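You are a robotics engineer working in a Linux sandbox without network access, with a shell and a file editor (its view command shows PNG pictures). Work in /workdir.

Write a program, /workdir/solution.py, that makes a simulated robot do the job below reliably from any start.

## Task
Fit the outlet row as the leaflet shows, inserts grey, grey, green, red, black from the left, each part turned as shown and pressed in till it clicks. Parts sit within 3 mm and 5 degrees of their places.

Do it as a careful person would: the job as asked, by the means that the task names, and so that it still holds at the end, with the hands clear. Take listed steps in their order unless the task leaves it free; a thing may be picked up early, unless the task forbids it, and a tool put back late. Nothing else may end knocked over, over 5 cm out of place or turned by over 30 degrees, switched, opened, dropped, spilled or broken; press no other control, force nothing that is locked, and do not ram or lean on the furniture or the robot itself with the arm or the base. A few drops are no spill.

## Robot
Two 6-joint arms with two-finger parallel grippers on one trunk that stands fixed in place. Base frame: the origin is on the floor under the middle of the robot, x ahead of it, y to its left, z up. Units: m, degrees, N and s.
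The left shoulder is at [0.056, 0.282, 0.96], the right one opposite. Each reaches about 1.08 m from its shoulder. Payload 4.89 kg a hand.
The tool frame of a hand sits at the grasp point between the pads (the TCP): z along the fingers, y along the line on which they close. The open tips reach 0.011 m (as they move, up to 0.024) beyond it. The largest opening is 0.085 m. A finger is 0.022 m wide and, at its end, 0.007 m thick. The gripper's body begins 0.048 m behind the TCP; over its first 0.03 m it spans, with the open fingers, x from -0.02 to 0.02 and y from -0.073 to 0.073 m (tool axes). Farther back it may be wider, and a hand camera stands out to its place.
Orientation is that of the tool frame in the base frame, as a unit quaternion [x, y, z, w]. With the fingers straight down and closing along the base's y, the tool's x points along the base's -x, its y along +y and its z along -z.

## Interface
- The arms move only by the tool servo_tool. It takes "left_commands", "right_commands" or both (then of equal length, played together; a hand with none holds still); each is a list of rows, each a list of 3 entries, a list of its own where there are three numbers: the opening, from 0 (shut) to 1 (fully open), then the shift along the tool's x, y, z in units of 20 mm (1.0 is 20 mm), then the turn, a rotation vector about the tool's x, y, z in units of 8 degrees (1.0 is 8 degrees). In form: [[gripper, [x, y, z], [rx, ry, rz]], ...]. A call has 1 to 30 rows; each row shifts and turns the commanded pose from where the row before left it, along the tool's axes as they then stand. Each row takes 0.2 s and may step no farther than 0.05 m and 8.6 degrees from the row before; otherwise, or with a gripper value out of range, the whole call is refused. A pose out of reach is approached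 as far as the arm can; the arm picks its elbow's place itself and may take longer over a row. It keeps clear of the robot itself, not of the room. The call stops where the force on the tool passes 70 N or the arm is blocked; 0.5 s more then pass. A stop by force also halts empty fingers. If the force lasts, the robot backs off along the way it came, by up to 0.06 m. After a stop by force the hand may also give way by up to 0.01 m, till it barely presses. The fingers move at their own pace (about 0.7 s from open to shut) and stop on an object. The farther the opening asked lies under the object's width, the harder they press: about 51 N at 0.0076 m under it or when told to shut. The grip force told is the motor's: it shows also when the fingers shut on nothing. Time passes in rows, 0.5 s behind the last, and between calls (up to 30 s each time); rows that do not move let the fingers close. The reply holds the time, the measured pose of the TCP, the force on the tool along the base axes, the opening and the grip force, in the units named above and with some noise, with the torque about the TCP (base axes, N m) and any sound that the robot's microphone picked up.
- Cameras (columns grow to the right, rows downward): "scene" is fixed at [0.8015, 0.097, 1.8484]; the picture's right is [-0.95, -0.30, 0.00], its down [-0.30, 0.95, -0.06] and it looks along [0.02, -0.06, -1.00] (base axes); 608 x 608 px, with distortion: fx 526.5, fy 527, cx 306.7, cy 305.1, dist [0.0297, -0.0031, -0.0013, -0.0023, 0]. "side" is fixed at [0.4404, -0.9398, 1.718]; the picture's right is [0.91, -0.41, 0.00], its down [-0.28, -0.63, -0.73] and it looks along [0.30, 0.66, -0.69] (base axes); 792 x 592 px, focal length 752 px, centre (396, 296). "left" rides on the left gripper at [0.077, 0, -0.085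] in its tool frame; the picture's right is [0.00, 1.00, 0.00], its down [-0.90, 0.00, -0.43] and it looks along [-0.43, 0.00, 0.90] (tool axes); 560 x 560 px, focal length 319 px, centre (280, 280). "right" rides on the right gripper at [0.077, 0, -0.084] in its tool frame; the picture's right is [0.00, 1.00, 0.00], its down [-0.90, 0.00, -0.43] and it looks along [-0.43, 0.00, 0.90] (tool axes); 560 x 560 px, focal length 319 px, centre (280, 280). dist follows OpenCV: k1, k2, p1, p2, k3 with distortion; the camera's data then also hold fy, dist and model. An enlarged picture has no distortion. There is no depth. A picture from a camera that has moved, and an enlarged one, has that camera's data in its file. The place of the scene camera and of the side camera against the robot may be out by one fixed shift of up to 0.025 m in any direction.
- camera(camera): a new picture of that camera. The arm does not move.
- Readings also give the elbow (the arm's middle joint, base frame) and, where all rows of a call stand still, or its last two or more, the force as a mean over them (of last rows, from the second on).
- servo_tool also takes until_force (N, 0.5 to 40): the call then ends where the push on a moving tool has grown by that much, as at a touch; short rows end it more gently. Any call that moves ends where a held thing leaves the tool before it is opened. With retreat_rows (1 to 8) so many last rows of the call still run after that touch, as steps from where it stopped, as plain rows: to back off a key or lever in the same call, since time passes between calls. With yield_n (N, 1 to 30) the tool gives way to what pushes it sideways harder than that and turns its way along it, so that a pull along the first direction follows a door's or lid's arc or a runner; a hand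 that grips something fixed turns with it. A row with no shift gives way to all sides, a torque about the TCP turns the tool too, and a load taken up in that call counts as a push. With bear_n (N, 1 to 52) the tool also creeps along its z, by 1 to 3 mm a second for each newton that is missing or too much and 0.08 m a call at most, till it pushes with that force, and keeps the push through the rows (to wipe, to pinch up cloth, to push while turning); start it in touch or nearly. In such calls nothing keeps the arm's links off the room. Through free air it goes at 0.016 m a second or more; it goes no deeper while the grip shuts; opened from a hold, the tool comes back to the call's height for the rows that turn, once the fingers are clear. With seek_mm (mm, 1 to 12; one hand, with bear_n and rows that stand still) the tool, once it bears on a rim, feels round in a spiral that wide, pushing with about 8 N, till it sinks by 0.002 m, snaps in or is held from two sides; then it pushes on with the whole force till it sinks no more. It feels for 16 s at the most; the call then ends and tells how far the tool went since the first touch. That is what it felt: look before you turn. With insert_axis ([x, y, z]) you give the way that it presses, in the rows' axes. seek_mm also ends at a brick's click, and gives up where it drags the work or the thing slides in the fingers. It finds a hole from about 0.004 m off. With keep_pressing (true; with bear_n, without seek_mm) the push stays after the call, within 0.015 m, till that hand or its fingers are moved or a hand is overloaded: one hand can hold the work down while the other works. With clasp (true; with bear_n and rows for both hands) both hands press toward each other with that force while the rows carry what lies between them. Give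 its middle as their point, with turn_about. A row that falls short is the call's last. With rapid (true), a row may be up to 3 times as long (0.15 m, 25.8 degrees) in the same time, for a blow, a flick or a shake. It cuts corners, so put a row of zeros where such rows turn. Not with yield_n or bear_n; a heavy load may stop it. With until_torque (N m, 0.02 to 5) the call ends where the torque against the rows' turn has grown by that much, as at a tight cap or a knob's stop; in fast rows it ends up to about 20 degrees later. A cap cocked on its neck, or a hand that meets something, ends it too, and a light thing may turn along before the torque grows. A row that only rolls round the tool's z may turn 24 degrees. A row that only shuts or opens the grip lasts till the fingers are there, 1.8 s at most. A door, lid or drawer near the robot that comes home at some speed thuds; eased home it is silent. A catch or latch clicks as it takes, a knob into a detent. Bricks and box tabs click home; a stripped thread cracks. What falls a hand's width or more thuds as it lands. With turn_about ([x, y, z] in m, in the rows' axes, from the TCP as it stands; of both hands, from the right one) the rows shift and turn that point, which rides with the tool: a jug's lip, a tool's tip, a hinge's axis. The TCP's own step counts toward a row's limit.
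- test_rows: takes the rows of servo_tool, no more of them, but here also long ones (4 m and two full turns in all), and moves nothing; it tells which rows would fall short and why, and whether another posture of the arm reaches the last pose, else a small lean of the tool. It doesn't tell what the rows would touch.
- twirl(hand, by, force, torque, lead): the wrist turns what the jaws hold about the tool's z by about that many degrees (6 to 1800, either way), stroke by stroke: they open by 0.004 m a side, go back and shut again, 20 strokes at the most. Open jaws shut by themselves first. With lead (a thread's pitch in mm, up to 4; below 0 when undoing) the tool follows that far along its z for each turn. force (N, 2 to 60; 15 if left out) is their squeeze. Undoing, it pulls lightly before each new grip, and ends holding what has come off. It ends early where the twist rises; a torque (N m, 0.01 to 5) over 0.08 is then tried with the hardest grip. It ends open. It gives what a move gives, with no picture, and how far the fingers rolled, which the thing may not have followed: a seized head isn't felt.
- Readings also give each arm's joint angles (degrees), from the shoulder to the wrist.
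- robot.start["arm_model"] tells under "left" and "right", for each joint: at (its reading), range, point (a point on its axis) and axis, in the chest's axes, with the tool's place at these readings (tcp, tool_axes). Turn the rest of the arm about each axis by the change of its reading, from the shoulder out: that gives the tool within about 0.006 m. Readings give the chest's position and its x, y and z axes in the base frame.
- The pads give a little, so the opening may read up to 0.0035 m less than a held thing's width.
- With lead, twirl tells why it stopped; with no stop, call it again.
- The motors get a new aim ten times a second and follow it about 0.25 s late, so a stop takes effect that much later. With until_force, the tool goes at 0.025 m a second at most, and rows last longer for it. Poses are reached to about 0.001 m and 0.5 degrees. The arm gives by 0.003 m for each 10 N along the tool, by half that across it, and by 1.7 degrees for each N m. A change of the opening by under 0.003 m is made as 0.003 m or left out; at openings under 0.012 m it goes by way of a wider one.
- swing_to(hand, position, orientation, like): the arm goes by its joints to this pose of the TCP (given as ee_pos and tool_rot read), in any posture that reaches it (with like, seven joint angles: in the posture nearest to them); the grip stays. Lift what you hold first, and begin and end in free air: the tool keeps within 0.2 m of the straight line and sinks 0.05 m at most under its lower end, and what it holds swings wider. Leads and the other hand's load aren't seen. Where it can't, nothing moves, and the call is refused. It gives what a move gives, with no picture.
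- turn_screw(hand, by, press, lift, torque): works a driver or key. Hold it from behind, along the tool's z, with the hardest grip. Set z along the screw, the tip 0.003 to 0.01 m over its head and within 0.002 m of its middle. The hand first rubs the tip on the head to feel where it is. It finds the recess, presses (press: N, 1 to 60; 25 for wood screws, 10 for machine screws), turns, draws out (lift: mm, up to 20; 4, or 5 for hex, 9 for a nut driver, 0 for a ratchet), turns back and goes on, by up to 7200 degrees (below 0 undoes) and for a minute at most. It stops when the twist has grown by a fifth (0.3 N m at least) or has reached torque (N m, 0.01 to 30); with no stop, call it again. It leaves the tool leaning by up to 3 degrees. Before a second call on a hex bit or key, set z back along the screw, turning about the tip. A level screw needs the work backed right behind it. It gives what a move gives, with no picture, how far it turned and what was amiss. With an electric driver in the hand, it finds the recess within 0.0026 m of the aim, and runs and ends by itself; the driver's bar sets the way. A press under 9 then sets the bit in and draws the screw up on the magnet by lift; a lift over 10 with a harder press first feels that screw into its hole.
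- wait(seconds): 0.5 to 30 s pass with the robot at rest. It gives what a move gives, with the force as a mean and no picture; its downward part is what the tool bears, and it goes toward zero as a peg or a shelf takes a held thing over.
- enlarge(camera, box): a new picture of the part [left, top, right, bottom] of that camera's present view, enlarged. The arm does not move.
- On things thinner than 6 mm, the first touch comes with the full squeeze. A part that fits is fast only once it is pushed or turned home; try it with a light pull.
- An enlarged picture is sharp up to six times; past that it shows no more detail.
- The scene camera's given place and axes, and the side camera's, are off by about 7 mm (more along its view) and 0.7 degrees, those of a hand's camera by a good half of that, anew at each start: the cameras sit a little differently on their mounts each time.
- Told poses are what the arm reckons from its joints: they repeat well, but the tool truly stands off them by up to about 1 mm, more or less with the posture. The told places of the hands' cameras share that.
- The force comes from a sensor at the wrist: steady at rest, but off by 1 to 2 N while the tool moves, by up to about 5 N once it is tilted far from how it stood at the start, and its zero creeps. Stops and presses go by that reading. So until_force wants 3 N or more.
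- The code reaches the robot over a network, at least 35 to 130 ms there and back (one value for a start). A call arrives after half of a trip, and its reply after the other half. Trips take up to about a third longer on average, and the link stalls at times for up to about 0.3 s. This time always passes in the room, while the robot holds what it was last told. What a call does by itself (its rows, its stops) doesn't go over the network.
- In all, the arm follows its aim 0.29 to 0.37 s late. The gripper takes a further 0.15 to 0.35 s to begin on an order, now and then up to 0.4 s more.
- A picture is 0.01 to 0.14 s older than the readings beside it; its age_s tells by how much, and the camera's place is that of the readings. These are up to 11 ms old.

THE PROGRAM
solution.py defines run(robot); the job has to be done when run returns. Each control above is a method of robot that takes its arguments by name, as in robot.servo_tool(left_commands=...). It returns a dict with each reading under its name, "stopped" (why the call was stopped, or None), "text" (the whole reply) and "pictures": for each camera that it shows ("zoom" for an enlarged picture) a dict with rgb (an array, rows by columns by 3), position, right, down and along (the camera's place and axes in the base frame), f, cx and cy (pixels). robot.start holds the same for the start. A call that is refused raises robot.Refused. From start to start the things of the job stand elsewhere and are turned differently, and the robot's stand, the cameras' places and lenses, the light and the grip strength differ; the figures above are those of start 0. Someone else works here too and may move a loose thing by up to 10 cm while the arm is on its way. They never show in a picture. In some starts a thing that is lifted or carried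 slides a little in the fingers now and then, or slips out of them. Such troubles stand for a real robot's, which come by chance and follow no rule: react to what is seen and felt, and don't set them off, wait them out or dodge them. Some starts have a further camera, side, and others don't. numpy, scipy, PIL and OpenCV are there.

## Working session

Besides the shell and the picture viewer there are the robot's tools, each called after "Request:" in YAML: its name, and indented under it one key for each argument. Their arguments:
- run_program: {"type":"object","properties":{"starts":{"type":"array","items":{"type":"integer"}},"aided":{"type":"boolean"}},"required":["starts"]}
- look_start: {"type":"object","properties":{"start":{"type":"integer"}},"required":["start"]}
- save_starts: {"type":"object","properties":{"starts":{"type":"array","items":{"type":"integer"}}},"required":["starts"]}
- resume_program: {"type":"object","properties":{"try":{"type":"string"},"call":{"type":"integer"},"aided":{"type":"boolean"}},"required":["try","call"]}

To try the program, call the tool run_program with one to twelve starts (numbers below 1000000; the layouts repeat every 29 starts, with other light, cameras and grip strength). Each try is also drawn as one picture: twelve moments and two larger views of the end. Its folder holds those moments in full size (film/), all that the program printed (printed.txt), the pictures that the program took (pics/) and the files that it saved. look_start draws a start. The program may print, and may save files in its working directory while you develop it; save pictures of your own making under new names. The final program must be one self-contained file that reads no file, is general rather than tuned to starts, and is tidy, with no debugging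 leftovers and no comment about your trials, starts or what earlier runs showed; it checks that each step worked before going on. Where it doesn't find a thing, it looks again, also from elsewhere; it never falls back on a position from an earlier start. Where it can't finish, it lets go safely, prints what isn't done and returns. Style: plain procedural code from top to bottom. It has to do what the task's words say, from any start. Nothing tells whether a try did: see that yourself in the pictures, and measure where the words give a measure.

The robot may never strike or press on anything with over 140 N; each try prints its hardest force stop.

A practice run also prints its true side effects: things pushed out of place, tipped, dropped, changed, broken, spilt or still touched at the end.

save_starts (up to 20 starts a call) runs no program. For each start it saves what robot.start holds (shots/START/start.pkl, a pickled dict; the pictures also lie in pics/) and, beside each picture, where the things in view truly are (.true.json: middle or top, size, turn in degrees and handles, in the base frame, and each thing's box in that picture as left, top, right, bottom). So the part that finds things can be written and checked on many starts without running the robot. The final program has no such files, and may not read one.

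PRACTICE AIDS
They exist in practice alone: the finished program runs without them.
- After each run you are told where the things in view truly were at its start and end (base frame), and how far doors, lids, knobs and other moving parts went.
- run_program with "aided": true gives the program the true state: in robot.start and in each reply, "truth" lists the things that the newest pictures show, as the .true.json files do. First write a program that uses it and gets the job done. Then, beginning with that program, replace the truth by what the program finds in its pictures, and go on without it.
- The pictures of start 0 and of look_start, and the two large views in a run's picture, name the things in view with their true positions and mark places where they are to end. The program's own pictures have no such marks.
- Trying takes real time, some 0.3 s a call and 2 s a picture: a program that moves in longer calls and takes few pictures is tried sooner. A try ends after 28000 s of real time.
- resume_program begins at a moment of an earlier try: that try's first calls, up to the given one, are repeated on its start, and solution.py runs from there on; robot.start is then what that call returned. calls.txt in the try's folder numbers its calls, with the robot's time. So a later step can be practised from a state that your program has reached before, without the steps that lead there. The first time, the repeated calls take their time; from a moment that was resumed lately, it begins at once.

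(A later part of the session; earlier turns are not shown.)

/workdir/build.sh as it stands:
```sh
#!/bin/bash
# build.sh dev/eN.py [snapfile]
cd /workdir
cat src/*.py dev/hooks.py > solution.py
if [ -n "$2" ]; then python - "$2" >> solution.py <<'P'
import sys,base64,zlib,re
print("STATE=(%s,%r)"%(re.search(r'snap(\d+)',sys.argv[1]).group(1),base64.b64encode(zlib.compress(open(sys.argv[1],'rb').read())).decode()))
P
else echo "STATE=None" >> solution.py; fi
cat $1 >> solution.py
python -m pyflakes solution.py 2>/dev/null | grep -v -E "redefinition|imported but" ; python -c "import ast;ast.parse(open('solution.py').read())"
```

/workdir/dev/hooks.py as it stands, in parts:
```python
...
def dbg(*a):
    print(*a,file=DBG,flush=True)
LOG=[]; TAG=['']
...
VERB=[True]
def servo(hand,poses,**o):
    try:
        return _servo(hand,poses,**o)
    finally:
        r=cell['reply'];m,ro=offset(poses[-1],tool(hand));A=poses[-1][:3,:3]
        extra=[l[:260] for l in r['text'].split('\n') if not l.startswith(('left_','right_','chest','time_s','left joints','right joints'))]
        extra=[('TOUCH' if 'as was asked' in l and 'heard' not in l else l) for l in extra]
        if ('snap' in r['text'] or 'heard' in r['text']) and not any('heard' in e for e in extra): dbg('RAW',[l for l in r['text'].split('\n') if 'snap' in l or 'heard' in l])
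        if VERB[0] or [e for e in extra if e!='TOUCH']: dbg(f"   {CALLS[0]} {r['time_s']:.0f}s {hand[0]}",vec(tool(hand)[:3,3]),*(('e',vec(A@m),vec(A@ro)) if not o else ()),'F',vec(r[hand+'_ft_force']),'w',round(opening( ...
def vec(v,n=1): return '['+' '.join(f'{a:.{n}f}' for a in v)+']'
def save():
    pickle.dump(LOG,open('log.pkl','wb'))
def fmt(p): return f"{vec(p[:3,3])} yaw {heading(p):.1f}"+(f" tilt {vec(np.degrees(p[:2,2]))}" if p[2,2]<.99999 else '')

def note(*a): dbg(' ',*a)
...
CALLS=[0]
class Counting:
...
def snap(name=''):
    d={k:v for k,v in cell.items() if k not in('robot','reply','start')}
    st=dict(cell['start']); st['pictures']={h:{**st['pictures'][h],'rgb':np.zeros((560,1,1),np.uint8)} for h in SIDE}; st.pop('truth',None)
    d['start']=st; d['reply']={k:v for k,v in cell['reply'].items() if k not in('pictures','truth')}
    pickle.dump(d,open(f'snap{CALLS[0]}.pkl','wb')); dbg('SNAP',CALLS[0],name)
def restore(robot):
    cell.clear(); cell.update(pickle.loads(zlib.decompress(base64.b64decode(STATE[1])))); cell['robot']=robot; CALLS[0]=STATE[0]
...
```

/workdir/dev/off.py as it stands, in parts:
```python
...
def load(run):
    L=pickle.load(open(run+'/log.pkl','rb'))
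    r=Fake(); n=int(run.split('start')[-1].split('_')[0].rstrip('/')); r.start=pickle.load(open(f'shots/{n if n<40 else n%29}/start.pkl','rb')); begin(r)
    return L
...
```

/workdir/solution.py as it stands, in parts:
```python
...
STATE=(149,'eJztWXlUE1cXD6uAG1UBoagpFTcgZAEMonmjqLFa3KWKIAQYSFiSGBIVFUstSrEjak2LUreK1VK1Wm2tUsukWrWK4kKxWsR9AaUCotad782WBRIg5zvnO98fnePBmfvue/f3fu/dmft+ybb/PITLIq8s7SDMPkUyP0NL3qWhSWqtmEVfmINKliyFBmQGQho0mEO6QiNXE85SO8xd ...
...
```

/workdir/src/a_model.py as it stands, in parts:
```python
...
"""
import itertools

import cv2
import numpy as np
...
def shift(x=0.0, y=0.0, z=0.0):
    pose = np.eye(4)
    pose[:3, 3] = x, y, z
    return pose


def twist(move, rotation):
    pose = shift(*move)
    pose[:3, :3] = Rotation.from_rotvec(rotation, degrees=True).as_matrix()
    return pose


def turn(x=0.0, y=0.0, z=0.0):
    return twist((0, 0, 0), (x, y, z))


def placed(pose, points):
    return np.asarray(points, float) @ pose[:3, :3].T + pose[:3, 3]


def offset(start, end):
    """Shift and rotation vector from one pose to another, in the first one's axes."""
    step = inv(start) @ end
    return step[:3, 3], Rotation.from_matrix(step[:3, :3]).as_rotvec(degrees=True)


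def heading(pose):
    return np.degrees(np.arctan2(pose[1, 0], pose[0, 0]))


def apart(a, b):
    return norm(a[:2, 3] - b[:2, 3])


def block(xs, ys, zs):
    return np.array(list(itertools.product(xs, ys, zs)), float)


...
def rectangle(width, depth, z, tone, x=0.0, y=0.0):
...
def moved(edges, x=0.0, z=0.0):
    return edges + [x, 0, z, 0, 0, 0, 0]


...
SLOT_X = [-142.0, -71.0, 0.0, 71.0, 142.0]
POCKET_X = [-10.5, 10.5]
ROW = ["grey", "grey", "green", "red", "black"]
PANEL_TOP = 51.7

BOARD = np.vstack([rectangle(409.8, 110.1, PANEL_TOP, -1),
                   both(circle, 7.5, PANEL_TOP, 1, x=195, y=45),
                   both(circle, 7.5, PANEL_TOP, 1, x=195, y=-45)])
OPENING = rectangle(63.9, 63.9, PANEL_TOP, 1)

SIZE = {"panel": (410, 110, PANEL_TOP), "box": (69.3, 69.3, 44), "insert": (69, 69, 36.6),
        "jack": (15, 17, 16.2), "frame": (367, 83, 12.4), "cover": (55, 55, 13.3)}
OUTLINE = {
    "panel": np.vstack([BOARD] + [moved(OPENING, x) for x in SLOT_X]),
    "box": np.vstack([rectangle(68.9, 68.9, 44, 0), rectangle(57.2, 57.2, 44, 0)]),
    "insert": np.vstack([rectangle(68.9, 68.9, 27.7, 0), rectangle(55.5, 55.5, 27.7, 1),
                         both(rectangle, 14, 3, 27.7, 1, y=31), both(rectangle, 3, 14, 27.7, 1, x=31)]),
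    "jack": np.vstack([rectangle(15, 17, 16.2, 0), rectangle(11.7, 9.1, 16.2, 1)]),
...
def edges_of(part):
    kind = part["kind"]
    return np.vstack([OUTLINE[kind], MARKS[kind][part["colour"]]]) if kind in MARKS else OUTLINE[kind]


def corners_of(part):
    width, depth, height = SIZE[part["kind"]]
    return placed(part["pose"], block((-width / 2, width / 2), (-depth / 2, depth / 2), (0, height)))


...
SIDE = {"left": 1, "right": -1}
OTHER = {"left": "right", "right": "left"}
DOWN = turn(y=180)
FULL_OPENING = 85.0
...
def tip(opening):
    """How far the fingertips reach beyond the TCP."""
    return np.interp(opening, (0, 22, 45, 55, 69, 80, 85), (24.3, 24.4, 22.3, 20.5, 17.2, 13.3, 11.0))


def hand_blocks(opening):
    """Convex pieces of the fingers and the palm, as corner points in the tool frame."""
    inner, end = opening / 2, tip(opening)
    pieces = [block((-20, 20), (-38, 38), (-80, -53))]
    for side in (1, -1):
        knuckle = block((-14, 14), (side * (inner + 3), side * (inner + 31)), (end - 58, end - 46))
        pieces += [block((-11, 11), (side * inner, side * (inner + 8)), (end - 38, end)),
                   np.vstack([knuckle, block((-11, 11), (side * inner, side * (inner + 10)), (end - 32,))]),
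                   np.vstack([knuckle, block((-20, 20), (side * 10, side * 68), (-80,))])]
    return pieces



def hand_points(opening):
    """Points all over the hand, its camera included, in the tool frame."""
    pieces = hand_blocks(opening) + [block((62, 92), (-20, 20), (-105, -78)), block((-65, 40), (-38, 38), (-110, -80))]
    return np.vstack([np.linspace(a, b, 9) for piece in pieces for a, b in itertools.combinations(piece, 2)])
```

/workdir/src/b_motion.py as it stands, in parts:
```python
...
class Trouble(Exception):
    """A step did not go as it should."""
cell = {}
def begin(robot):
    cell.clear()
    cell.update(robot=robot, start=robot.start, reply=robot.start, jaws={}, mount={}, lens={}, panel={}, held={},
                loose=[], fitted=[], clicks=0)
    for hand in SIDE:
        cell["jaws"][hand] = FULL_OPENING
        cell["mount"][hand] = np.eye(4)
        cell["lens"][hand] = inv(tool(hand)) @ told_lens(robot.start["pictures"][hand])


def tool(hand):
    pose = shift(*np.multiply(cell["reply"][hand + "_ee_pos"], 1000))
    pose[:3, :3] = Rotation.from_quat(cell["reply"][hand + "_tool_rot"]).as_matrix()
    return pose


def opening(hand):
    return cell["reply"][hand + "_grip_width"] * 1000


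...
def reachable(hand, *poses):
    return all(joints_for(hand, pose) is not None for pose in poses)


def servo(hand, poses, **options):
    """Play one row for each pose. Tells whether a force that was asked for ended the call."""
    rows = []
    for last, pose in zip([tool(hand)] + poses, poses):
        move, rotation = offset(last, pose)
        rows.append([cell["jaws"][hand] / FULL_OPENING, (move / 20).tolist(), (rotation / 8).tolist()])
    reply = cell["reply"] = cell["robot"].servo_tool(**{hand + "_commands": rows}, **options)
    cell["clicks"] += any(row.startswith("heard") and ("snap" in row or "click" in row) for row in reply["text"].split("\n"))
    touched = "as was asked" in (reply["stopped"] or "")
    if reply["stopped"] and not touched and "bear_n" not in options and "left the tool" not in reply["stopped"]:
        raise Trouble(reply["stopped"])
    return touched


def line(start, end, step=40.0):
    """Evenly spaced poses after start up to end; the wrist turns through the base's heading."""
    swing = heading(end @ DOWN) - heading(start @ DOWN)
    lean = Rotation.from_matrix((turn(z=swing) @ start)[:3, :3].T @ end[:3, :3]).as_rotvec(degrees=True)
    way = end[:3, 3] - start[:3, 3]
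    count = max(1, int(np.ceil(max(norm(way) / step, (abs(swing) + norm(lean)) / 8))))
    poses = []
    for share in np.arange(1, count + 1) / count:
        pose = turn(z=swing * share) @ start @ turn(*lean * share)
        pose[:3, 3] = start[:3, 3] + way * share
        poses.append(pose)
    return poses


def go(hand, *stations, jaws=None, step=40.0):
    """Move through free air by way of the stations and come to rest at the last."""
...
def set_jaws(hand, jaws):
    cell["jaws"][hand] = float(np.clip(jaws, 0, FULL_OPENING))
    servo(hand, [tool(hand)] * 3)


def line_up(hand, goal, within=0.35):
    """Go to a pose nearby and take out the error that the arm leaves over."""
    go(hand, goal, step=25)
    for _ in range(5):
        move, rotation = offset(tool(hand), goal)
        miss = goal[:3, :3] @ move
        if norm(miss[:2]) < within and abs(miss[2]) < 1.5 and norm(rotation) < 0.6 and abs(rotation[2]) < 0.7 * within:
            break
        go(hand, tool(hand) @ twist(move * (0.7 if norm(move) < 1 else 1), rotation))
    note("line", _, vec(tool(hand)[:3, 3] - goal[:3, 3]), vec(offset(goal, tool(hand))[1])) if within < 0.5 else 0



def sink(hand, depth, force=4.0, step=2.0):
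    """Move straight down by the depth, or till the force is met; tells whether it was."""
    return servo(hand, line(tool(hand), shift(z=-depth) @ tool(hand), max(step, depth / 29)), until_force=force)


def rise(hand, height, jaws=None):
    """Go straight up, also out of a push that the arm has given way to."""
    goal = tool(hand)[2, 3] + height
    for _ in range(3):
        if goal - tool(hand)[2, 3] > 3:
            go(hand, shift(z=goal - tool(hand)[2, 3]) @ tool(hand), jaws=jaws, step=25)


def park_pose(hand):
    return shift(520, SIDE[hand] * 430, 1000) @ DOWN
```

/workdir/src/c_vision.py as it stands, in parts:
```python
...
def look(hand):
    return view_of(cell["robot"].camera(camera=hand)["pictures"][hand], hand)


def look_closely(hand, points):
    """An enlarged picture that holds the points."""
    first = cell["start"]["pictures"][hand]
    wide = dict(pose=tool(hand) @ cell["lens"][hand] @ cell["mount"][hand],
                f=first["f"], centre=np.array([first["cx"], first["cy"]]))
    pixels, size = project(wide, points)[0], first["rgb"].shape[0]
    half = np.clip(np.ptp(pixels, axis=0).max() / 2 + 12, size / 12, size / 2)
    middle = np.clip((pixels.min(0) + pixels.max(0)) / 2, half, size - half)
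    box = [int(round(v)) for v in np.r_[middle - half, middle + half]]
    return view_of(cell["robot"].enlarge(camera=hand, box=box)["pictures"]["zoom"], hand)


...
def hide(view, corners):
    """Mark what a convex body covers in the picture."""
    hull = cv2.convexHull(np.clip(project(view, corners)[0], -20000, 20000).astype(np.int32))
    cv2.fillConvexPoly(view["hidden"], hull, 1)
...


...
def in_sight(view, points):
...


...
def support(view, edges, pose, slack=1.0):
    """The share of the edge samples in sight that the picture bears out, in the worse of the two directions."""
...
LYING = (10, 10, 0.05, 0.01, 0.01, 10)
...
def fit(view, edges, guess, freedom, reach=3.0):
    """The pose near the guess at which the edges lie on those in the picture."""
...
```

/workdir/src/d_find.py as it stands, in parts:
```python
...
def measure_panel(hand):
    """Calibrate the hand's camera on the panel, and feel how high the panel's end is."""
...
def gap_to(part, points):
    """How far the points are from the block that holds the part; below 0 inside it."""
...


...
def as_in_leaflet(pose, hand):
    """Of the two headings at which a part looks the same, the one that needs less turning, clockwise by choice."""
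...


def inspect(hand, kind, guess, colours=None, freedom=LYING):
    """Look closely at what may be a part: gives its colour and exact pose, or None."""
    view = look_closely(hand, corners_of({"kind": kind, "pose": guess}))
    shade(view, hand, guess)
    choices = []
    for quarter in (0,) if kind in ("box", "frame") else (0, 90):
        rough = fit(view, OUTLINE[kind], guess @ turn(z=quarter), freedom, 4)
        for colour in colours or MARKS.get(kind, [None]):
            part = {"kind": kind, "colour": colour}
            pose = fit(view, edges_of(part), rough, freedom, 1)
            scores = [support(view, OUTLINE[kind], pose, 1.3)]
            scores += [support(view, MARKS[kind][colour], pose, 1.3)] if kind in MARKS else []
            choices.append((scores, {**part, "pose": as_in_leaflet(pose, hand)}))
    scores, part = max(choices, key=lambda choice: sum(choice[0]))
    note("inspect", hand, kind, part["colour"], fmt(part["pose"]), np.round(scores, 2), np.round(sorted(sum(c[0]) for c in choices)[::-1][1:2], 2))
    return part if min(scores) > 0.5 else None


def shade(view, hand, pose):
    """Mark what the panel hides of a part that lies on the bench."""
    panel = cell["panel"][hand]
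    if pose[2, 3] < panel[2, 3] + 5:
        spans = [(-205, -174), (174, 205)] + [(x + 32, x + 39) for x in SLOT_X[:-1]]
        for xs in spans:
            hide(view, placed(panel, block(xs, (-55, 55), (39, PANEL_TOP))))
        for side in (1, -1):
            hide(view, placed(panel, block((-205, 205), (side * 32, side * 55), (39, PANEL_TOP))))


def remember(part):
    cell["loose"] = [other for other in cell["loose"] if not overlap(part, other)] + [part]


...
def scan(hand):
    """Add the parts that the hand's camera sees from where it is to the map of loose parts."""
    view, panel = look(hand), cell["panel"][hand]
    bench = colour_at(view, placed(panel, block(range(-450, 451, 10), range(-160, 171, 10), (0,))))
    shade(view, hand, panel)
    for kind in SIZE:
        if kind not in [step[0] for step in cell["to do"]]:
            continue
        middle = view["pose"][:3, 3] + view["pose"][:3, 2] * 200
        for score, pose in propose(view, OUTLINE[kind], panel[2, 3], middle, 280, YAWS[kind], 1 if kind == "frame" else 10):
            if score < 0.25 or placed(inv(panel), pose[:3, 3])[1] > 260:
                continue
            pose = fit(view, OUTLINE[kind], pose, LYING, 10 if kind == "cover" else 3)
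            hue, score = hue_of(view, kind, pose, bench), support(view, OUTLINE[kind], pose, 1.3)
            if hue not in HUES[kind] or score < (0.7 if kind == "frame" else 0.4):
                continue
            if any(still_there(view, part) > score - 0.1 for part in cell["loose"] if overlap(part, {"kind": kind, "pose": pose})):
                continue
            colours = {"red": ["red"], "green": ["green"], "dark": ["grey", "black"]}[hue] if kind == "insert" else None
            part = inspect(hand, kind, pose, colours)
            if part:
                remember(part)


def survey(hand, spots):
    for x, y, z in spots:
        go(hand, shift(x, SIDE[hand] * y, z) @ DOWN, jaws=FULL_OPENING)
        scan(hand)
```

```bash
cd /workdir && cp -r src /tmp/src_old && python - <<'P'
s=open('src/b_motion.py').read()
s=s.replace('''    cell.update(robot=robot, start=robot.start, reply=robot.start, jaws={}, mount={}, lens={}, panel={}, held={},
                loose=[], fitted=[], clicks=0)
''','''    cell.update(robot=robot, start=robot.start, reply=robot.start, jaws={}, mount={}, lens={}, panel={},
                to_do=list(STEPS), loose=[], fitted=[], load=None, latched=False)
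''')
s=s.replace('''def tool(hand):''','''def ask(control, **arguments):
    """Call the robot, and listen whether the part in work snaps in or pops out again."""
    try:
        reply = getattr(cell["robot"], control)(**arguments)
    except cell["robot"].Refused as refusal:
        raise Trouble(f"the robot refused a call: {refusal}")
    for row in reply["text"].split("\\n"):
        for sound in re.findall("snap|click|pop", row) if row.startswith("heard") else []:
            cell["latched"] = sound != "pop"
    return reply


def tool(hand):''',1)
a=s.index('    reply = cell["reply"] = cell["robot"].servo_tool'); b=s.index('def line(')
s=s[:a]+'''    cell["reply"] = ask("servo_tool", **{hand + "_commands": rows}, **options)
    stop = cell["reply"]["stopped"] or ""
    if "left the tool" in stop:
        if cell["load"]:
            cell["load"] = None
            raise Trouble("the part slipped out of the fingers")
    elif stop and "as was asked" not in stop and "bear_n" not in options:
        raise Trouble(stop)
    return "as was asked" in stop


'''+s[b:]
a=s.index('def line_up'); b=s.index('def sink(')
s=s[:a]+'''def line_up(hand, goal, within=0.8, twisted=0.8):
    """Go to a pose nearby and take out the error that the arm leaves over."""
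    go(hand, goal, step=25)
    for _ in range(5):
        move, rotation = offset(tool(hand), goal)
        miss = goal[:3, :3] @ move
        if norm(miss[:2]) < within and abs(miss[2]) < 1.5 and norm(rotation[:2]) < 0.7 and abs(rotation[2]) < twisted:
            return
        go(hand, tool(hand) @ twist(move * (0.7 if norm(move) < 1 else 1), rotation))
    if norm(offset(tool(hand), goal)[0]) > 3:
        raise Trouble("the arm does not get there")


'''+s[b:]
open('src/b_motion.py','w').write(s)

s=open('src/a_model.py').read()
s=s.replace('import itertools\n','import itertools\nimport re\n')
s=s.replace('''PANEL_TOP = 51.7
''','''PANEL_TOP = 51.7
STEPS = ([("box", None, SLOT_X[slot]) for slot in (2, 1, 3, 0, 4)]
         + [("insert", colour, x) for colour, x in zip(ROW, SLOT_X)]
         + [("jack", None, SLOT_X[4] + x) for x in POCKET_X]
         + [("frame", None, 0.0)]
         + [("cover", colour, x) for colour, x in zip(ROW, SLOT_X)])
# The panel's top plate, as strips (x, y, width, depth) round its five openings.
STRIPS = ([(x, 0, 31, 110) for x in (-189.5, 189.5)] + [(x + 35.5, 0, 7, 110) for x in SLOT_X[:-1]]
          + [(0, y, 410, 23) for y in (-43.5, 43.5)])
''')
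s=s.replace("    return pieces\n\n\n\n","    return pieces\n\n\n")
open('src/a_model.py','w').write(s)

s=open('src/c_vision.py').read()
s=s.replace('cell["robot"].camera(camera=hand)','ask("camera", camera=hand)').replace('cell["robot"].enlarge(camera=hand, box=box)','ask("enlarge", camera=hand, box=box)')
open('src/c_vision.py','w').write(s)

s=open('src/d_find.py').read()
a=s.index('def shade('); b=s.index('def remember(')
s=s[:a]+'''def shade(view, hand, pose):
    """Mark what the panel hides of a part that lies on the bench."""
    panel = cell["panel"][hand]
    if pose[2, 3] < panel[2, 3] + 5:
        for x, y, width, depth in [(0, 0, 410, 110)] if cell["fitted"] else STRIPS:
            hide(view, placed(panel @ shift(x, y), block((-width / 2, width / 2), (-depth / 2, depth / 2), (39, PANEL_TOP))))


def forget(part):
    cell["loose"] = [other for other in cell["loose"] if other is not part]


'''+s[b:]
s=s.replace('cell["to do"]','cell["to_do"]')
s=s[:s.index('def survey(')]+'''def survey(hand, spots):
    for x, y, z in spots:
        go(hand, shift(x, SIDE[hand] * y, z) @ DOWN, jaws=FULL_OPENING)
        scan(hand)


SURVEY = [(760, 60, 1000), (760, 300, 980), (880, 330, 980)]
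SECOND_SURVEY = [(840, 110, 930), (700, 170, 940), (720, 420, 960), (850, 470, 960), (870, 230, 930)]


def missing():
    """The kinds and colours of which fewer parts are known than are still to be fitted."""
    known = Counter((part["kind"], part["colour"]) for part in cell["loose"])
    return Counter(step[:2] for step in cell["to_do"]) - known


def search(wanted, near):
    """Look for the wanted kinds of part from ever more places, the nearest to the given pose first."""
    spots = [(hand, spot) for spots in (SURVEY, SECOND_SURVEY)
             for hand in sorted(SIDE, key=lambda hand: -SIDE[hand] * near[1, 3])
             for spot in sorted(spots, key=lambda spot: apart(shift(spot[0] - 50, SIDE[hand] * spot[1]), near))]
    for hand, spot in spots:
        if not any(missing()[name] for name in wanted):
            return
        call_up(hand)
        rise(hand, spot[2] - tool(hand)[2, 3])
        survey(hand, [spot])
'''
s=s.replace('''            scores = [support(view, OUTLINE[kind], pose, 1.3)]''','''            scores = [support(view, OUTLINE[kind], pose, 1.5)]''').replace('MARKS[kind][colour], pose, 1.3)]','MARKS[kind][colour], pose, 1.5)]')
open('src/d_find.py','w').write(s)
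s=open('src/a_model.py').read()
s=s.replace('import re\n','import re\nfrom collections import Counter\n')
open('src/a_model.py','w').write(s)
P
cat > src/e_handle.py <<'P'


# ---------------------------------------------------------------- choosing a grip

# Ways to hold a part: the fingertips' height above its underside, the width between the pads, the
# most that the hand may lean, and the quarter turns at which the fingers may stand round it.
ALL_ROUND = (0, 90, 180, 270)
HOLDS = {"box": [(33.0, 69.3, 30, ALL_ROUND)],
         "insert": [(18.0, 69.0, 30, ALL_ROUND), (31.5, 44.5, 0, ALL_ROUND)],
         "jack": [(9.7, 17.0, 30, (0, 180))],
         "frame": [(7.4, 14.8, 30, (90, 270))],
         "cover": [(6.8, 55.0, 30, ALL_ROUND)]}


def grips_for(kind):
    """Each grip has the tool's pose in the part's frame, the width held and the opening that clears it."""
    for rank, (height, width, most_lean, quarters) in enumerate(HOLDS[kind]):
        leans = [lean for lean in (0, 10, -10, 15, -15, 20, -20, 25, -25, 30, -30) if abs(lean) <= most_lean]
        for lean, quarter, x in itertools.product(leans, quarters, (35.5, -35.5) if kind == "frame" else (0,)):
            pose = shift(x, 0, height) @ turn(z=quarter) @ turn(y=-lean) @ DOWN @ shift(z=-tip(width))
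            yield {"pose": pose, "height": height, "width": width, "open": width + (5 if kind == "jack" else 8),
                   "lean": abs(lean), "cost": abs(lean) + 40 * rank}


def clearance(hand, pose, jaws, part):
    """The least gap between the hand, coming straight down to the pose, and anything but the part."""
    points = placed(pose, hand_points(jaws))
    panel = cell["panel"][hand]
    blocks = [(other["pose"], SIZE[other["kind"]]) for other in cell["loose"] + cell["fitted"] if other is not part]
    blocks += [(panel @ shift(x, y), (width, depth, PANEL_TOP)) for x, y, width, depth in STRIPS]
    leaflet = panel @ shift(y=195) @ turn(x=59) @ shift(y=150, z=-10)
    gaps = []
    for origin, (width, depth, height) in blocks + [(leaflet, (530, 300, 10))]:
        local = placed(inv(origin), points)
        beyond = np.c_[np.abs(local[:, :2]) - (width / 2, depth / 2), local[:, 2] - height]
        gaps.append((norm(np.maximum(beyond, 0), axis=1) + np.minimum(beyond.max(1), 0)).min())
    return min(gaps)


def carry_height(hand):
    return cell["panel"][hand][2, 3] + PANEL_TOP + 38


def lifted(hand, pose, grip):
    """The tool pose that holds the part above the given pose of it, high enough to clear everything."""
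    return shift(z=max(carry_height(hand) - pose[2, 3], 30)) @ pose @ grip["pose"]


def wrist_turn(pose):
    return abs(heading(pose @ DOWN))


def plan(part, goal, most_lean, least_gap=1.5):
    """The best hand and grip for taking the part to the goal, which is given in the panel's frame."""
    options = []
    for hand, grip, quarter in itertools.product(SIDE, grips_for(part["kind"]), ALL_ROUND if part["kind"] == "box" else (0,)):
        start, end = part["pose"] @ turn(z=quarter), cell["panel"][hand] @ goal
        turns = [wrist_turn(pose @ grip["pose"]) for pose in (start, end)]
        if grip["lean"] <= most_lean and max(turns) < 140:
            options.append((grip["cost"] + 0.06 * sum(turns) - 0.01 * SIDE[hand] * (start[1, 3] + end[1, 3]), hand, grip, start, end))
    for _, hand, grip, start, end in sorted(options, key=lambda option: option[0]):
        if (reachable(hand, lifted(hand, start, grip), lifted(hand, end, grip), start @ grip["pose"], end @ grip["pose"])
                and clearance(hand, start @ grip["pose"], grip["open"], part) > least_gap):
            return hand, grip, start
    return None


# ---------------------------------------------------------------- picking up and setting down

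def call_up(hand):
    """Clear the bench of the other hand."""
    other = OTHER[hand]
    if apart(tool(other), park_pose(other)) > 20:
        travel(other, park_pose(other))


def travel(hand, goal, jaws=None):
    """Go to the goal by way of a height at which the fingers clear everything."""
    floor = carry_height(hand) + 25
    stations = [shift(z=max(0, floor - pose[2, 3])) @ pose for pose in (tool(hand), goal)]
    go(hand, *stations, goal, jaws=jaws)


def pick(hand, part, grip, pose):
    """Take the part and lift it."""
    kind = part["kind"]
    call_up(hand)
    headroom = max(68 - grip["height"], 45) if on_bench(part) else 35
    travel(hand, shift(z=headroom) @ pose @ grip["pose"], jaws=max(grip["open"], 45))
    seen = inspect(hand, kind, pose, [part["colour"]])
    if not seen:
        forget(part)
        raise Trouble(f"the {kind} is not where it was")
    part["pose"] = seen["pose"]
    pose = min((seen["pose"] @ turn(z=quarter) for quarter in ALL_ROUND), key=lambda turned: norm(offset(turned, pose)[1]))
    goal = pose @ grip["pose"]
    cell["jaws"][hand] = grip["open"]
    line_up(hand, shift(z=headroom - 12) @ goal)
    sink(hand, tool(hand)[2, 3] - goal[2, 3], 6, 3)
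    if tool(hand)[2, 3] - goal[2, 3] > 3:
        forget(part)
        raise Trouble(f"the fingers met something on the way to the {kind}")
    set_jaws(hand, grip["width"] - 7)
    note("gripped", round(opening(hand), 1), cell["reply"][hand + "_gripper_force"], vec(tool(hand)[:3, 3] - goal[:3, 3]))
    forget(part)
    if not -4 < opening(hand) - grip["width"] < 2.5:
        raise Trouble(f"the fingers did not close on the {kind}")
    held = inv(grip["pose"])
    held[[0, 2], 3] = (inv(tool(hand)) @ pose)[[0, 2], 3]
    cell["load"] = {"hand": hand, "part": part, "grip": grip, "held": held}
    go(hand, shift(z=lifted(hand, pose, grip)[2, 3] - goal[2, 3]) @ tool(hand), step=25)


def see_held():
    """Measure how the part sits in the fingers, in which it may have slid."""
    hand, part, grip, held = (cell["load"][key] for key in ("hand", "part", "grip", "held"))
    if opening(hand) < grip["width"] - 5:
        cell["load"] = None
        raise Trouble(f"the {part['kind']} slipped out of the fingers")
    guess, edges = tool(hand) @ held, edges_of(part)
    view = look_closely(hand, corners_of({**part, "pose": guess}))
    tipping = (5, 0.01) if abs(held[1, 0]) > 0.7 else (0.01, 5)
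    firm = fit(view, edges, guess, LYING, 2.5)
    slid = max((fit(view, edges, guess, (10, 10, 10, *tipping, 10), reach) for reach in (2.5, 7)),
               key=lambda pose: support(view, edges, pose))
    pose = slid if support(view, edges, slid) > support(view, edges, firm) + 0.15 else firm
    note("held", vec(np.r_[offset(guess, firm)][[0, 1, 5]], 2), round(support(view, edges, firm), 2), "SLID" if pose is slid else "free", vec(np.r_[offset(guess, slid)]), round(support(view, edges, slid), 2))
    if support(view, edges, pose, 1.5) < 0.45:
        raise Trouble(f"the {part['kind']} sits badly in the fingers")
    cell["load"]["held"] = inv(tool(hand)) @ pose


def let_go(height):
    """Open the fingers where the part now rests, and rise."""
    load, cell["load"] = cell["load"], None
    hand, part = load["hand"], load["part"]
    pose = tool(hand) @ load["held"]
    part["pose"] = as_in_leaflet(shift(*pose[:3, 3]) @ turn(z=heading(pose)), hand)
    cell["loose"].append(part)
    set_jaws(hand, load["grip"]["width"] + 5)
    rise(hand, height)


def on_bench(part):
    return part["pose"][2, 3] < cell["panel"]["left"][2, 3] + 5


def foot_of(part):
    """Points round the part's outline, just above the bench."""
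    return placed(part["pose"], rectangle(*SIZE[part["kind"]][:2], 5, 0)[:, :3] * (1.0, 1.0, 1.0))


def room_round(part, pose):
    """The least gap between the part, standing on the bench at the pose, and the other parts."""
    there = {**part, "pose": pose}
    return min([min(gap_to(other, foot_of(there)).min(), gap_to(there, foot_of(other)).min())
                for other in cell["loose"] if other is not part and on_bench(other)] + [100])


def gap_to_panel(part):
    return gap_to({"kind": "panel", "pose": cell["panel"]["left"]}, np.vstack([foot_of(part), corners_of(part)[::2] + (0, 0, 5)])).min()


def free_spots(part, near):
    """Places on the bench, in the panel's frame, with room to grip the part again; the handiest first."""
    panel, spots = cell["panel"]["left"], []
    for x, y in itertools.product(range(-390, 391, 15), range(-150, 151, 10)):
        there = {**part, "pose": panel @ shift(x, y)}
        if abs(y) + SIZE[part["kind"]][1] / 2 < 170 and gap_to_panel(there) > 22:
            spots.append((apart(there["pose"], near), shift(x, y)))
    spots.sort(key=lambda spot: spot[0])
    return (spot for _, spot in spots if room_round(part, panel @ spot) > 20)


def set_down(spot):
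    hand, part, grip, held = (cell["load"][key] for key in ("hand", "part", "grip", "held"))
    pose = cell["panel"][hand] @ spot
    go(hand, lifted(hand, pose, grip), shift(z=30) @ pose @ inv(held))
    sink(hand, 40, 5, 3)
    note("set down", vec((tool(hand) @ held)[:3, 3] - pose[:3, 3]))
    let_go(60)
    part["pose"][2, 3] = pose[2, 3]


def set_aside():
    """Put what is held on the nearest free spot."""
    hand, part, grip = (cell["load"][key] for key in ("hand", "part", "grip"))
    for spot in free_spots(part, tool(hand)):
        pose = cell["panel"][hand] @ spot
        if (reachable(hand, lifted(hand, pose, grip), pose @ grip["pose"])
                and clearance(hand, pose @ grip["pose"], grip["open"], part) > 5):
            return set_down(spot)
    raise Trouble(f"there is no room to set the {part['kind']} down")


def relay(part, goal):
    """Move the part to a spot from which one hand can take it to the goal. Tells whether that could be done."""
    panel = cell["panel"]["left"]
    for spot in itertools.islice(free_spots(part, panel @ shift(goal[0, 3], -120)), 0, 60, 6):
        way = plan(part, spot, 30)
        pose, part["pose"] = part["pose"], panel @ spot
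        onward = way and plan(part, goal, MOST_LEAN[part["kind"]])
        part["pose"] = pose
        if onward:
            note("relay", way[0], way[1]["lean"], vec(spot[:3, 3]))
            pick(way[0], part, *way[1:])
            set_down(spot)
            return True
    return False


# ---------------------------------------------------------------- touching and sliding

def pressing_point(part):
    """The opening with which to press on a part, and the fingertips' place on it."""
    if part["kind"] == "insert":
        return 0, shift(z=30.3 if part["colour"] == "grey" else 36.5)
    return {"box": (0, shift(z=4.1)), "jack": (0, shift(z=16.2)),
            "frame": (0, shift(35.5, 0, 12.4)), "cover": (41, shift(z=13.3))}[part["kind"]]


def touch(first_hand, part, towards=(0, 0, 0)):
    """Rest the fingertips on the part, if need be off its middle in the given direction.
    Gives the hand that does so and how much higher than thought the part lies."""
    jaws, point = pressing_point(part)
    stances = sorted((part["pose"] @ point @ turn(z=quarter) for quarter in ALL_ROUND), key=lambda pose: abs(heading(pose)))
    headroom = SIZE[part["kind"]][2] - point[2, 3] + 10
    if on_bench(part):
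        headroom = PANEL_TOP + 8 - point[2, 3]
    for lean, aside, stance, hand in itertools.product((0, 10, 20), (0, 3, 6, 10, 15), stances[:3], (first_hand, OTHER[first_hand])):
        pose = shift(*np.multiply(towards, aside)) @ stance @ turn(y=-lean) @ DOWN @ shift(z=-tip(jaws))
        if reachable(hand, pose, shift(z=headroom + 30) @ pose) and clearance(hand, pose, jaws, part) > 1.5:
            break
    else:
        raise Trouble(f"the fingers cannot get at the {part['kind']}")
    call_up(hand)
    if apart(tool(hand), pose) > 50:
        travel(hand, shift(z=headroom + 10) @ pose, jaws=jaws)
    else:
        go(hand, shift(z=max(headroom + 10, tool(hand)[2, 3] - pose[2, 3])) @ pose, jaws=jaws)
    line_up(hand, shift(z=headroom) @ pose, twisted=0.5)
    if not sink(hand, headroom + 5, 4, 2):
        forget(part)
        raise Trouble(f"the {part['kind']} is not under the fingers")
    return hand, tool(hand)[2, 3] - pose[2, 3]


def drag(hand, part, target):
    """Slide and turn the part to the target with the fingertips resting on it."""
    way = target[:3, 3] - part["pose"][:3, 3]
    hand, excess = touch(hand, part, way / max(norm(way), 1))
    note("drag", hand, round(excess, 1), vec(way), round(heading(inv(part["pose"]) @ target), 2))
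    if excess > 4:
        forget(part)
        raise Trouble(f"the fingers met something above the {part['kind']}")
    end = target @ inv(part["pose"]) @ tool(hand)
    servo(hand, line(tool(hand), end, 2.5) + [end] * 2, bear_n=6)
    note("dragged", vec(np.r_[offset(end, tool(hand))]))
    part["pose"] = target
    rise(hand, 70 - pressing_point(part)[1][2, 3] if on_bench(part) else 30)
    return hand


def hand_for(pose):
    return "left" if pose[1, 3] > 0 else "right"


def slide_clear(part):
    """Slide a part that cannot be gripped and lifted where it lies to where it can."""
    panel, start = cell["panel"]["left"], part["pose"]
    least_room, depth = min(room_round(part, start), 4) - 0.5, gap_to_panel(part)
    for distance, angle in itertools.product((20, 35, 50, 65), range(0, 360, 45)):
        way = panel[:3, :3] @ turn(z=angle)[:3, 0] * distance
        path = [shift(*way * share) @ start for share in (0.25, 0.5, 0.75, 1)]
        along_tunnel = depth > 0 or angle % 180 == 0
        if (along_tunnel and gap_to_panel({**part, "pose": path[-1]}) > 8
                and np.abs(placed(inv(panel), foot_of({**part, "pose": path[-1]}))[:, 1]).max() < 175
                and all(room_round(part, pose) > least_room and gap_to_panel({**part, "pose": pose}) > min(depth, 4) - 0.5 for pose in path)
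                and any(clearance("left", path[-1] @ grip["pose"], grip["open"], part) > 6
                        for grip in grips_for(part["kind"]) if grip["cost"] == 0)):
            drag(hand_for(start), part, path[-1])
            return
    raise Trouble(f"the {part['kind']} cannot be got at")


def in_tunnel(part):
    x, y, _ = placed(inv(cell["panel"]["left"]), part["pose"][:3, 3])
    return on_bench(part) and abs(x) < 185 and abs(y) < 40


def fish_out(part):
    """Take a jack that lies under the panel out through the nearest opening."""
    hand = hand_for(part["pose"])
    for _ in range(4):
        panel = cell["panel"][hand]
        lies = inv(panel) @ part["pose"]
        middle = panel @ shift(min(SLOT_X, key=lambda x: abs(x - lies[0, 3]))) @ turn(z=90 * round(heading(lies) / 90))
        if apart(middle, part["pose"]) < 1.5 and norm(offset(middle, part["pose"])[1]) < 6:
            break
        hand = drag(hand, part, middle)
        seen = inspect(hand, "jack", middle)
        if not seen:
            forget(part)
            raise Trouble("the jack under the panel is out of sight")
        part["pose"] = seen["pose"]
    for spot in itertools.islice(free_spots(part, part["pose"]), 20):
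        way = plan(part, spot, 0, least_gap=-6)
        if way:
            pick(way[0], part, *way[1:])
            return set_aside()
    raise Trouble("the jack under the panel cannot be reached")
P
cat > src/f_fit.py <<'P'


# ---------------------------------------------------------------- fitting

# A part's underside above the bench when it is home, how far above that it first meets what takes
# it, and how far above it rests before it is pressed.
SEAT = {"box": 9.8, "insert": 27.9, "jack": 58.2, "frame": 56.2, "cover": 58.2}
ENTRY = {"box": 42.0, "insert": 26.2, "jack": 6.2, "frame": 13.0, "cover": 10.4}
PROUD = {"box": 1.3, "insert": 1.3, "jack": 4.4, "frame": 1.3, "cover": 1.3}
MOST_LEAN = {"box": 25, "insert": 20, "jack": 10, "frame": 30, "cover": 10}


def receiver(kind, x):
    """The edges that show where a part goes, in the panel's frame."""
    slot = min(SLOT_X, key=lambda slot: abs(slot - x))
    if kind == "box":
        empty = [step[2] for step in cell["to_do"] if step[0] == "box"]
        return np.vstack([BOARD] + [moved(OPENING, x) if x in empty else moved(OUTLINE["box"], x, SEAT["box"]) for x in SLOT_X])
    if kind == "insert":
        return moved(OUTLINE["box"], slot, SEAT["box"])
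    if kind == "jack":
        return moved(edges_of({"kind": "insert", "colour": "black"}), slot, SEAT["insert"])
    if kind == "frame":
        return np.vstack([moved(edges_of({"kind": "insert", "colour": colour}), x, SEAT["insert"]) for colour, x in zip(ROW, SLOT_X)])
    return moved(OUTLINE["frame"], 0, SEAT["frame"])


def see_goal(goal):
    """Where the held part has to go, as seen by the camera that also sees it in the fingers."""
    hand, part, held = (cell["load"][key] for key in ("hand", "part", "held"))
    kind, nominal = part["kind"], cell["panel"][hand] @ goal
    width = {"box": 90, "frame": 180}.get(kind, 44)
    view = look_closely(hand, placed(nominal, block((-width, width), (-50, 50), (ENTRY[kind],))))
    if kind == "frame":
        bars = [block((-184, 184), (y - 7, y + 7), (0, 12.4)) for y in (-34.8, 34.8)]
        bars += [block((x - 7.5, x + 7.5), (-41, 41), (0, 12.4)) for x in np.arange(-177.5, 178, 71)]
        for bar in bars:
            hide(view, placed(tool(hand) @ held, bar))
    else:
        hide(view, corners_of({**part, "pose": tool(hand) @ held}))
    edges = moved(receiver(kind, goal[0, 3]), -goal[0, 3], -goal[2, 3])
    edges = edges[in_sight(view, placed(nominal, edges[:, :3]))]
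    if len(edges) < 12:
        return nominal
    pose = fit(view, edges, nominal, LYING if kind == "jack" else (10, 10, 0.05, 0.01, 0.01, 0.01), 2.5)
    note("goal", vec(np.r_[offset(nominal, pose)][[0, 1, 5]], 2), round(support(view, edges, pose), 2))
    return pose if apart(pose, nominal) < 2.5 else nominal


def put_in(goal):
    """Lower the held part into its place, feeling for the way in where it meets the rim, and let go."""
    hand, part, grip = (cell["load"][key] for key in ("hand", "part", "grip"))
    kind, nominal = part["kind"], cell["panel"][hand] @ goal
    above = shift(z=max(ENTRY[kind] + 28, carry_height(hand) - nominal[2, 3])) @ nominal @ grip["pose"]
    for _ in range(3):
        go(hand, above)
        see_held()
        end = see_goal(goal)
        aim = end @ inv(cell["load"]["held"])
        line_up(hand, shift(z=ENTRY[kind] + 4) @ aim, 0.45, 0.25 if kind in ("insert", "frame") else 0.6)
        sink(hand, ENTRY[kind] + 6, 5)
        short = tool(hand)[2, 3] - aim[2, 3]
        note("left over", round(short, 1), "of", ENTRY[kind], vec(np.r_[offset(aim, tool(hand))]))
        if kind == "jack" or short > ENTRY[kind] - 2.5 or short > 16:
            servo(hand, [tool(hand)] * 3, bear_n=40 if kind == "jack" else 10, seek_mm=3, insert_axis=(-tool(hand)[2, :3]).tolist())
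            short = tool(hand)[2, 3] - aim[2, 3]
            note("left over", round(short, 1), vec(tool(hand)[:3, 3] - aim[:3, 3]))
        if cell["latched"] or short < ENTRY[kind] - (1.2 if kind == "jack" else 2.5):
            let_go(30)
            part["pose"] = shift(z=PROUD[kind]) @ end
            return hand
        rise(hand, 15)
    raise Trouble(f"the {kind} does not go in")


def straighten(hand, part, goal):
    """Turn an insert that lies in its box square with the row; once latched it would stay askew and bar the frame."""
    for _ in range(5):
        seen = inspect(hand, "insert", part["pose"], [part["colour"]])
        if not seen:
            return hand
        part["pose"] = seen["pose"]
        askew = heading(inv(cell["panel"][hand] @ goal) @ part["pose"])
        note("askew", round(askew, 2))
        if abs(askew) < 0.45 or cell["latched"]:
            break
        hand = drag(hand, part, part["pose"] @ turn(z=-askew))
    return hand


def press(hand, part):
    """Press the part, ever harder, till it clicks."""
    hand, excess = touch(hand, part)
    heights = [tool(hand)[2, 3]]
    if excess > 2.5:
        part["pose"] = shift(z=excess) @ part["pose"]
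        raise Trouble(f"the {part['kind']} does not lie in its place")
    for force in (18, 28, 38, 46, 52):
        if not cell["latched"]:
            servo(hand, [tool(hand)] * 4, bear_n=force)
            heights.append(tool(hand)[2, 3])
    rise(hand, SIZE[part["kind"]][2] - pressing_point(part)[1][2, 3] + 30)
    note("press", hand, vec(excess + np.array(heights) - heights[0]), "click" if cell["latched"] else "NO CLICK")


def find(kind, colour, goal):
    """The loose part of this kind that is nearest to the goal."""
    for _ in range(2):
        parts = [part for part in cell["loose"] if (part["kind"], part["colour"]) == (kind, colour)]
        if parts:
            return min(parts, key=lambda part: apart(part["pose"], cell["panel"]["left"] @ goal))
        search([(kind, colour)], tool(hand_at_work()))
    raise Trouble(f"no {kind} was found")


def hand_at_work():
    return max(SIDE, key=lambda hand: apart(tool(hand), park_pose(hand)))


def bring(part, goal):
    """Take the part to its place, first making it easier to get at if need be. Gives the hand that did."""
    kind = part["kind"]
    for _ in range(4):
        covered = on_bench(part) and gap_to_panel(part) < 1
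        way = None if covered else plan(part, goal, MOST_LEAN[kind])
        if way:
            note("direct", way[0], way[1]["lean"], fmt(way[2] @ way[1]["pose"] @ DOWN))
            pick(way[0], part, *way[1:])
            return put_in(goal)
        if not on_bench(part):
            return hand_at_work()
        if covered or not relay(part, goal):
            slide_clear(part)
    raise Trouble(f"the {kind} cannot be brought to its place")


def fit_next():
    """Fit the part that is next in turn, or raise Trouble."""
    for part in [part for part in cell["loose"] if part["kind"] == "jack" and in_tunnel(part)]:
        fish_out(part)
    kind, colour, x = cell["to_do"][0]
    goal = shift(x, 0, SEAT[kind])
    if missing()[kind, colour]:
        search([(kind, colour)], tool(hand_at_work()))
    part = find(kind, colour, goal)
    cell["latched"] = False
    hand = bring(part, goal)
    if kind == "insert":
        hand = straighten(hand, part, goal)
    if not cell["latched"]:
        press(hand, part)
    if not cell["latched"]:
        # Parts that look alike may each latch in one place only: offer it the next one.
        if [step[:2] for step in cell["to_do"][1:2]] == [(kind, colour)]:
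            cell["to_do"][:2] = cell["to_do"][1::-1]
            part["pose"] = shift(z=-PROUD[kind]) @ part["pose"]
        raise Trouble(f"the {kind} did not click")
    forget(part)
    cell["fitted"].append({**part, "pose": cell["panel"][hand] @ goal})
    cell["to_do"].pop(0)


def back_off():
    """After trouble: set down what is held, and bring the hand up clear of the work."""
    hand = hand_at_work()
    if cell["load"]:
        rise(hand, max(10, carry_height(hand) - (tool(hand) @ cell["load"]["held"])[2, 3]))
        set_aside()
    elif cell["reply"][hand + "_gripper_force"] > 5 and opening(hand) > 5:
        set_jaws(hand, opening(hand) + 6)
    rise(hand, carry_height(hand) + 30 - tool(hand)[2, 3])


def prepare():
    """Measure the panel with each hand and map the loose parts."""
    for hand in SIDE:
        go(hand, park_pose(hand))
    for hand in SIDE:
        measure_panel(hand)
        survey(hand, SURVEY)
        go(hand, park_pose(hand))
    search(list(missing()), cell["panel"]["left"])
P
python - <<'P'
s=open('/workdir/dev/hooks.py').read()
s=s.replace("extra=[('TOUCH' if","extra=[l for l in extra if not l.startswith('heard: snap')]\n        extra=[('TOUCH' if")
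s=s.replace("""        if ('snap' in r['text'] or 'heard' in r['text']) and not any('heard' in e for e in extra): dbg('RAW',[l for l in r['text'].split('\\n') if 'snap' in l or 'heard' in l])\n""","")
open('/workdir/dev/hooks.py','w').write(s)
P
cat > dev/main.py <<'P'
def run(robot):
    robot=Counting(robot); VERB[0]=False
    try:
        if STATE: restore(robot)
        else:
            begin(robot); TAG[0]='prep'; prepare()
            dbg('missing',dict(missing()),*[fmt(cell['panel'][h]) for h in SIDE])
        fails=0
        while cell['to_do'] and fails<5 and len(cell['fitted'])<STOP:
            step=cell['to_do'][0]; snap(str(step)); TAG[0]=str(step)
            try:
                fit_next(); fails=0
            except Trouble as t:
                fails+=1; dbg('TROUBLE',CALLS[0],len(LOG),t)
                for _ in range(3):
                    try: back_off(); break
                    except Trouble as t: dbg('TROUBLE2',t)
        for h in SIDE: travel(h,park_pose(h))
        dbg('END',len(cell['fitted']),'fitted'); print(len(cell['fitted']),'fitted')
    except Trouble as t:
        dbg('FATAL',t)
    finally:
        save()
STOP=99
P
./build.sh dev/main.py
```

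```text
(no output)
```

```bash
cd /workdir && python - <<'P'
s=open('src/e_handle.py').read()
s=s.replace('''    return placed(part["pose"], rectangle(*SIZE[part["kind"]][:2], 5, 0)[:, :3] * (1.0, 1.0, 1.0))
''','''    sides = placed(part["pose"], rectangle(*SIZE[part["kind"]][:2], 0, 0)[:, :3])
    return np.vstack([sides, corners_of(part)[::2]]) + (0, 0, 5)
''')
s=s.replace('np.vstack([foot_of(part), corners_of(part)[::2] + (0, 0, 5)])','foot_of(part)')
s=s.replace('along_tunnel = depth > 0 or','along_tunnel = depth > -1.5 or')
s=s.replace('sink(hand, headroom + 5, 4, 2)','sink(hand, headroom + 8, 4, 2)')
open('src/e_handle.py','w').write(s)
s=open('src/f_fit.py').read()
a=s.index('    for _ in range(2):\n        parts = ');b=s.index('def hand_at_work')
s=s[:a]+'''    search([(kind, colour)], tool(hand_at_work()))
    parts = [part for part in cell["loose"] if (part["kind"], part["colour"]) == (kind, colour)]
    if not parts:
        raise Trouble(f"no {kind} was found")
    return min(parts, key=lambda part: apart(part["pose"], cell["panel"]["left"] @ goal))


'''+s[b:]
s=s.replace('''    if missing()[kind, colour]:
        search([(kind, colour)], tool(hand_at_work()))
''','')
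s=s.replace('''        if not on_bench(part):
            return hand_at_work()
''','''        if not on_bench(part) and apart(part["pose"], cell["panel"]["left"] @ goal) < 5:
            return hand_at_work()
''')
s=s.replace('''        if [step[:2] for step''','''        if kind in ("insert", "jack") and [step[:2] for step''')
open('src/f_fit.py','w').write(s)
P
./build.sh dev/main.py
```

```text
(no output)
```

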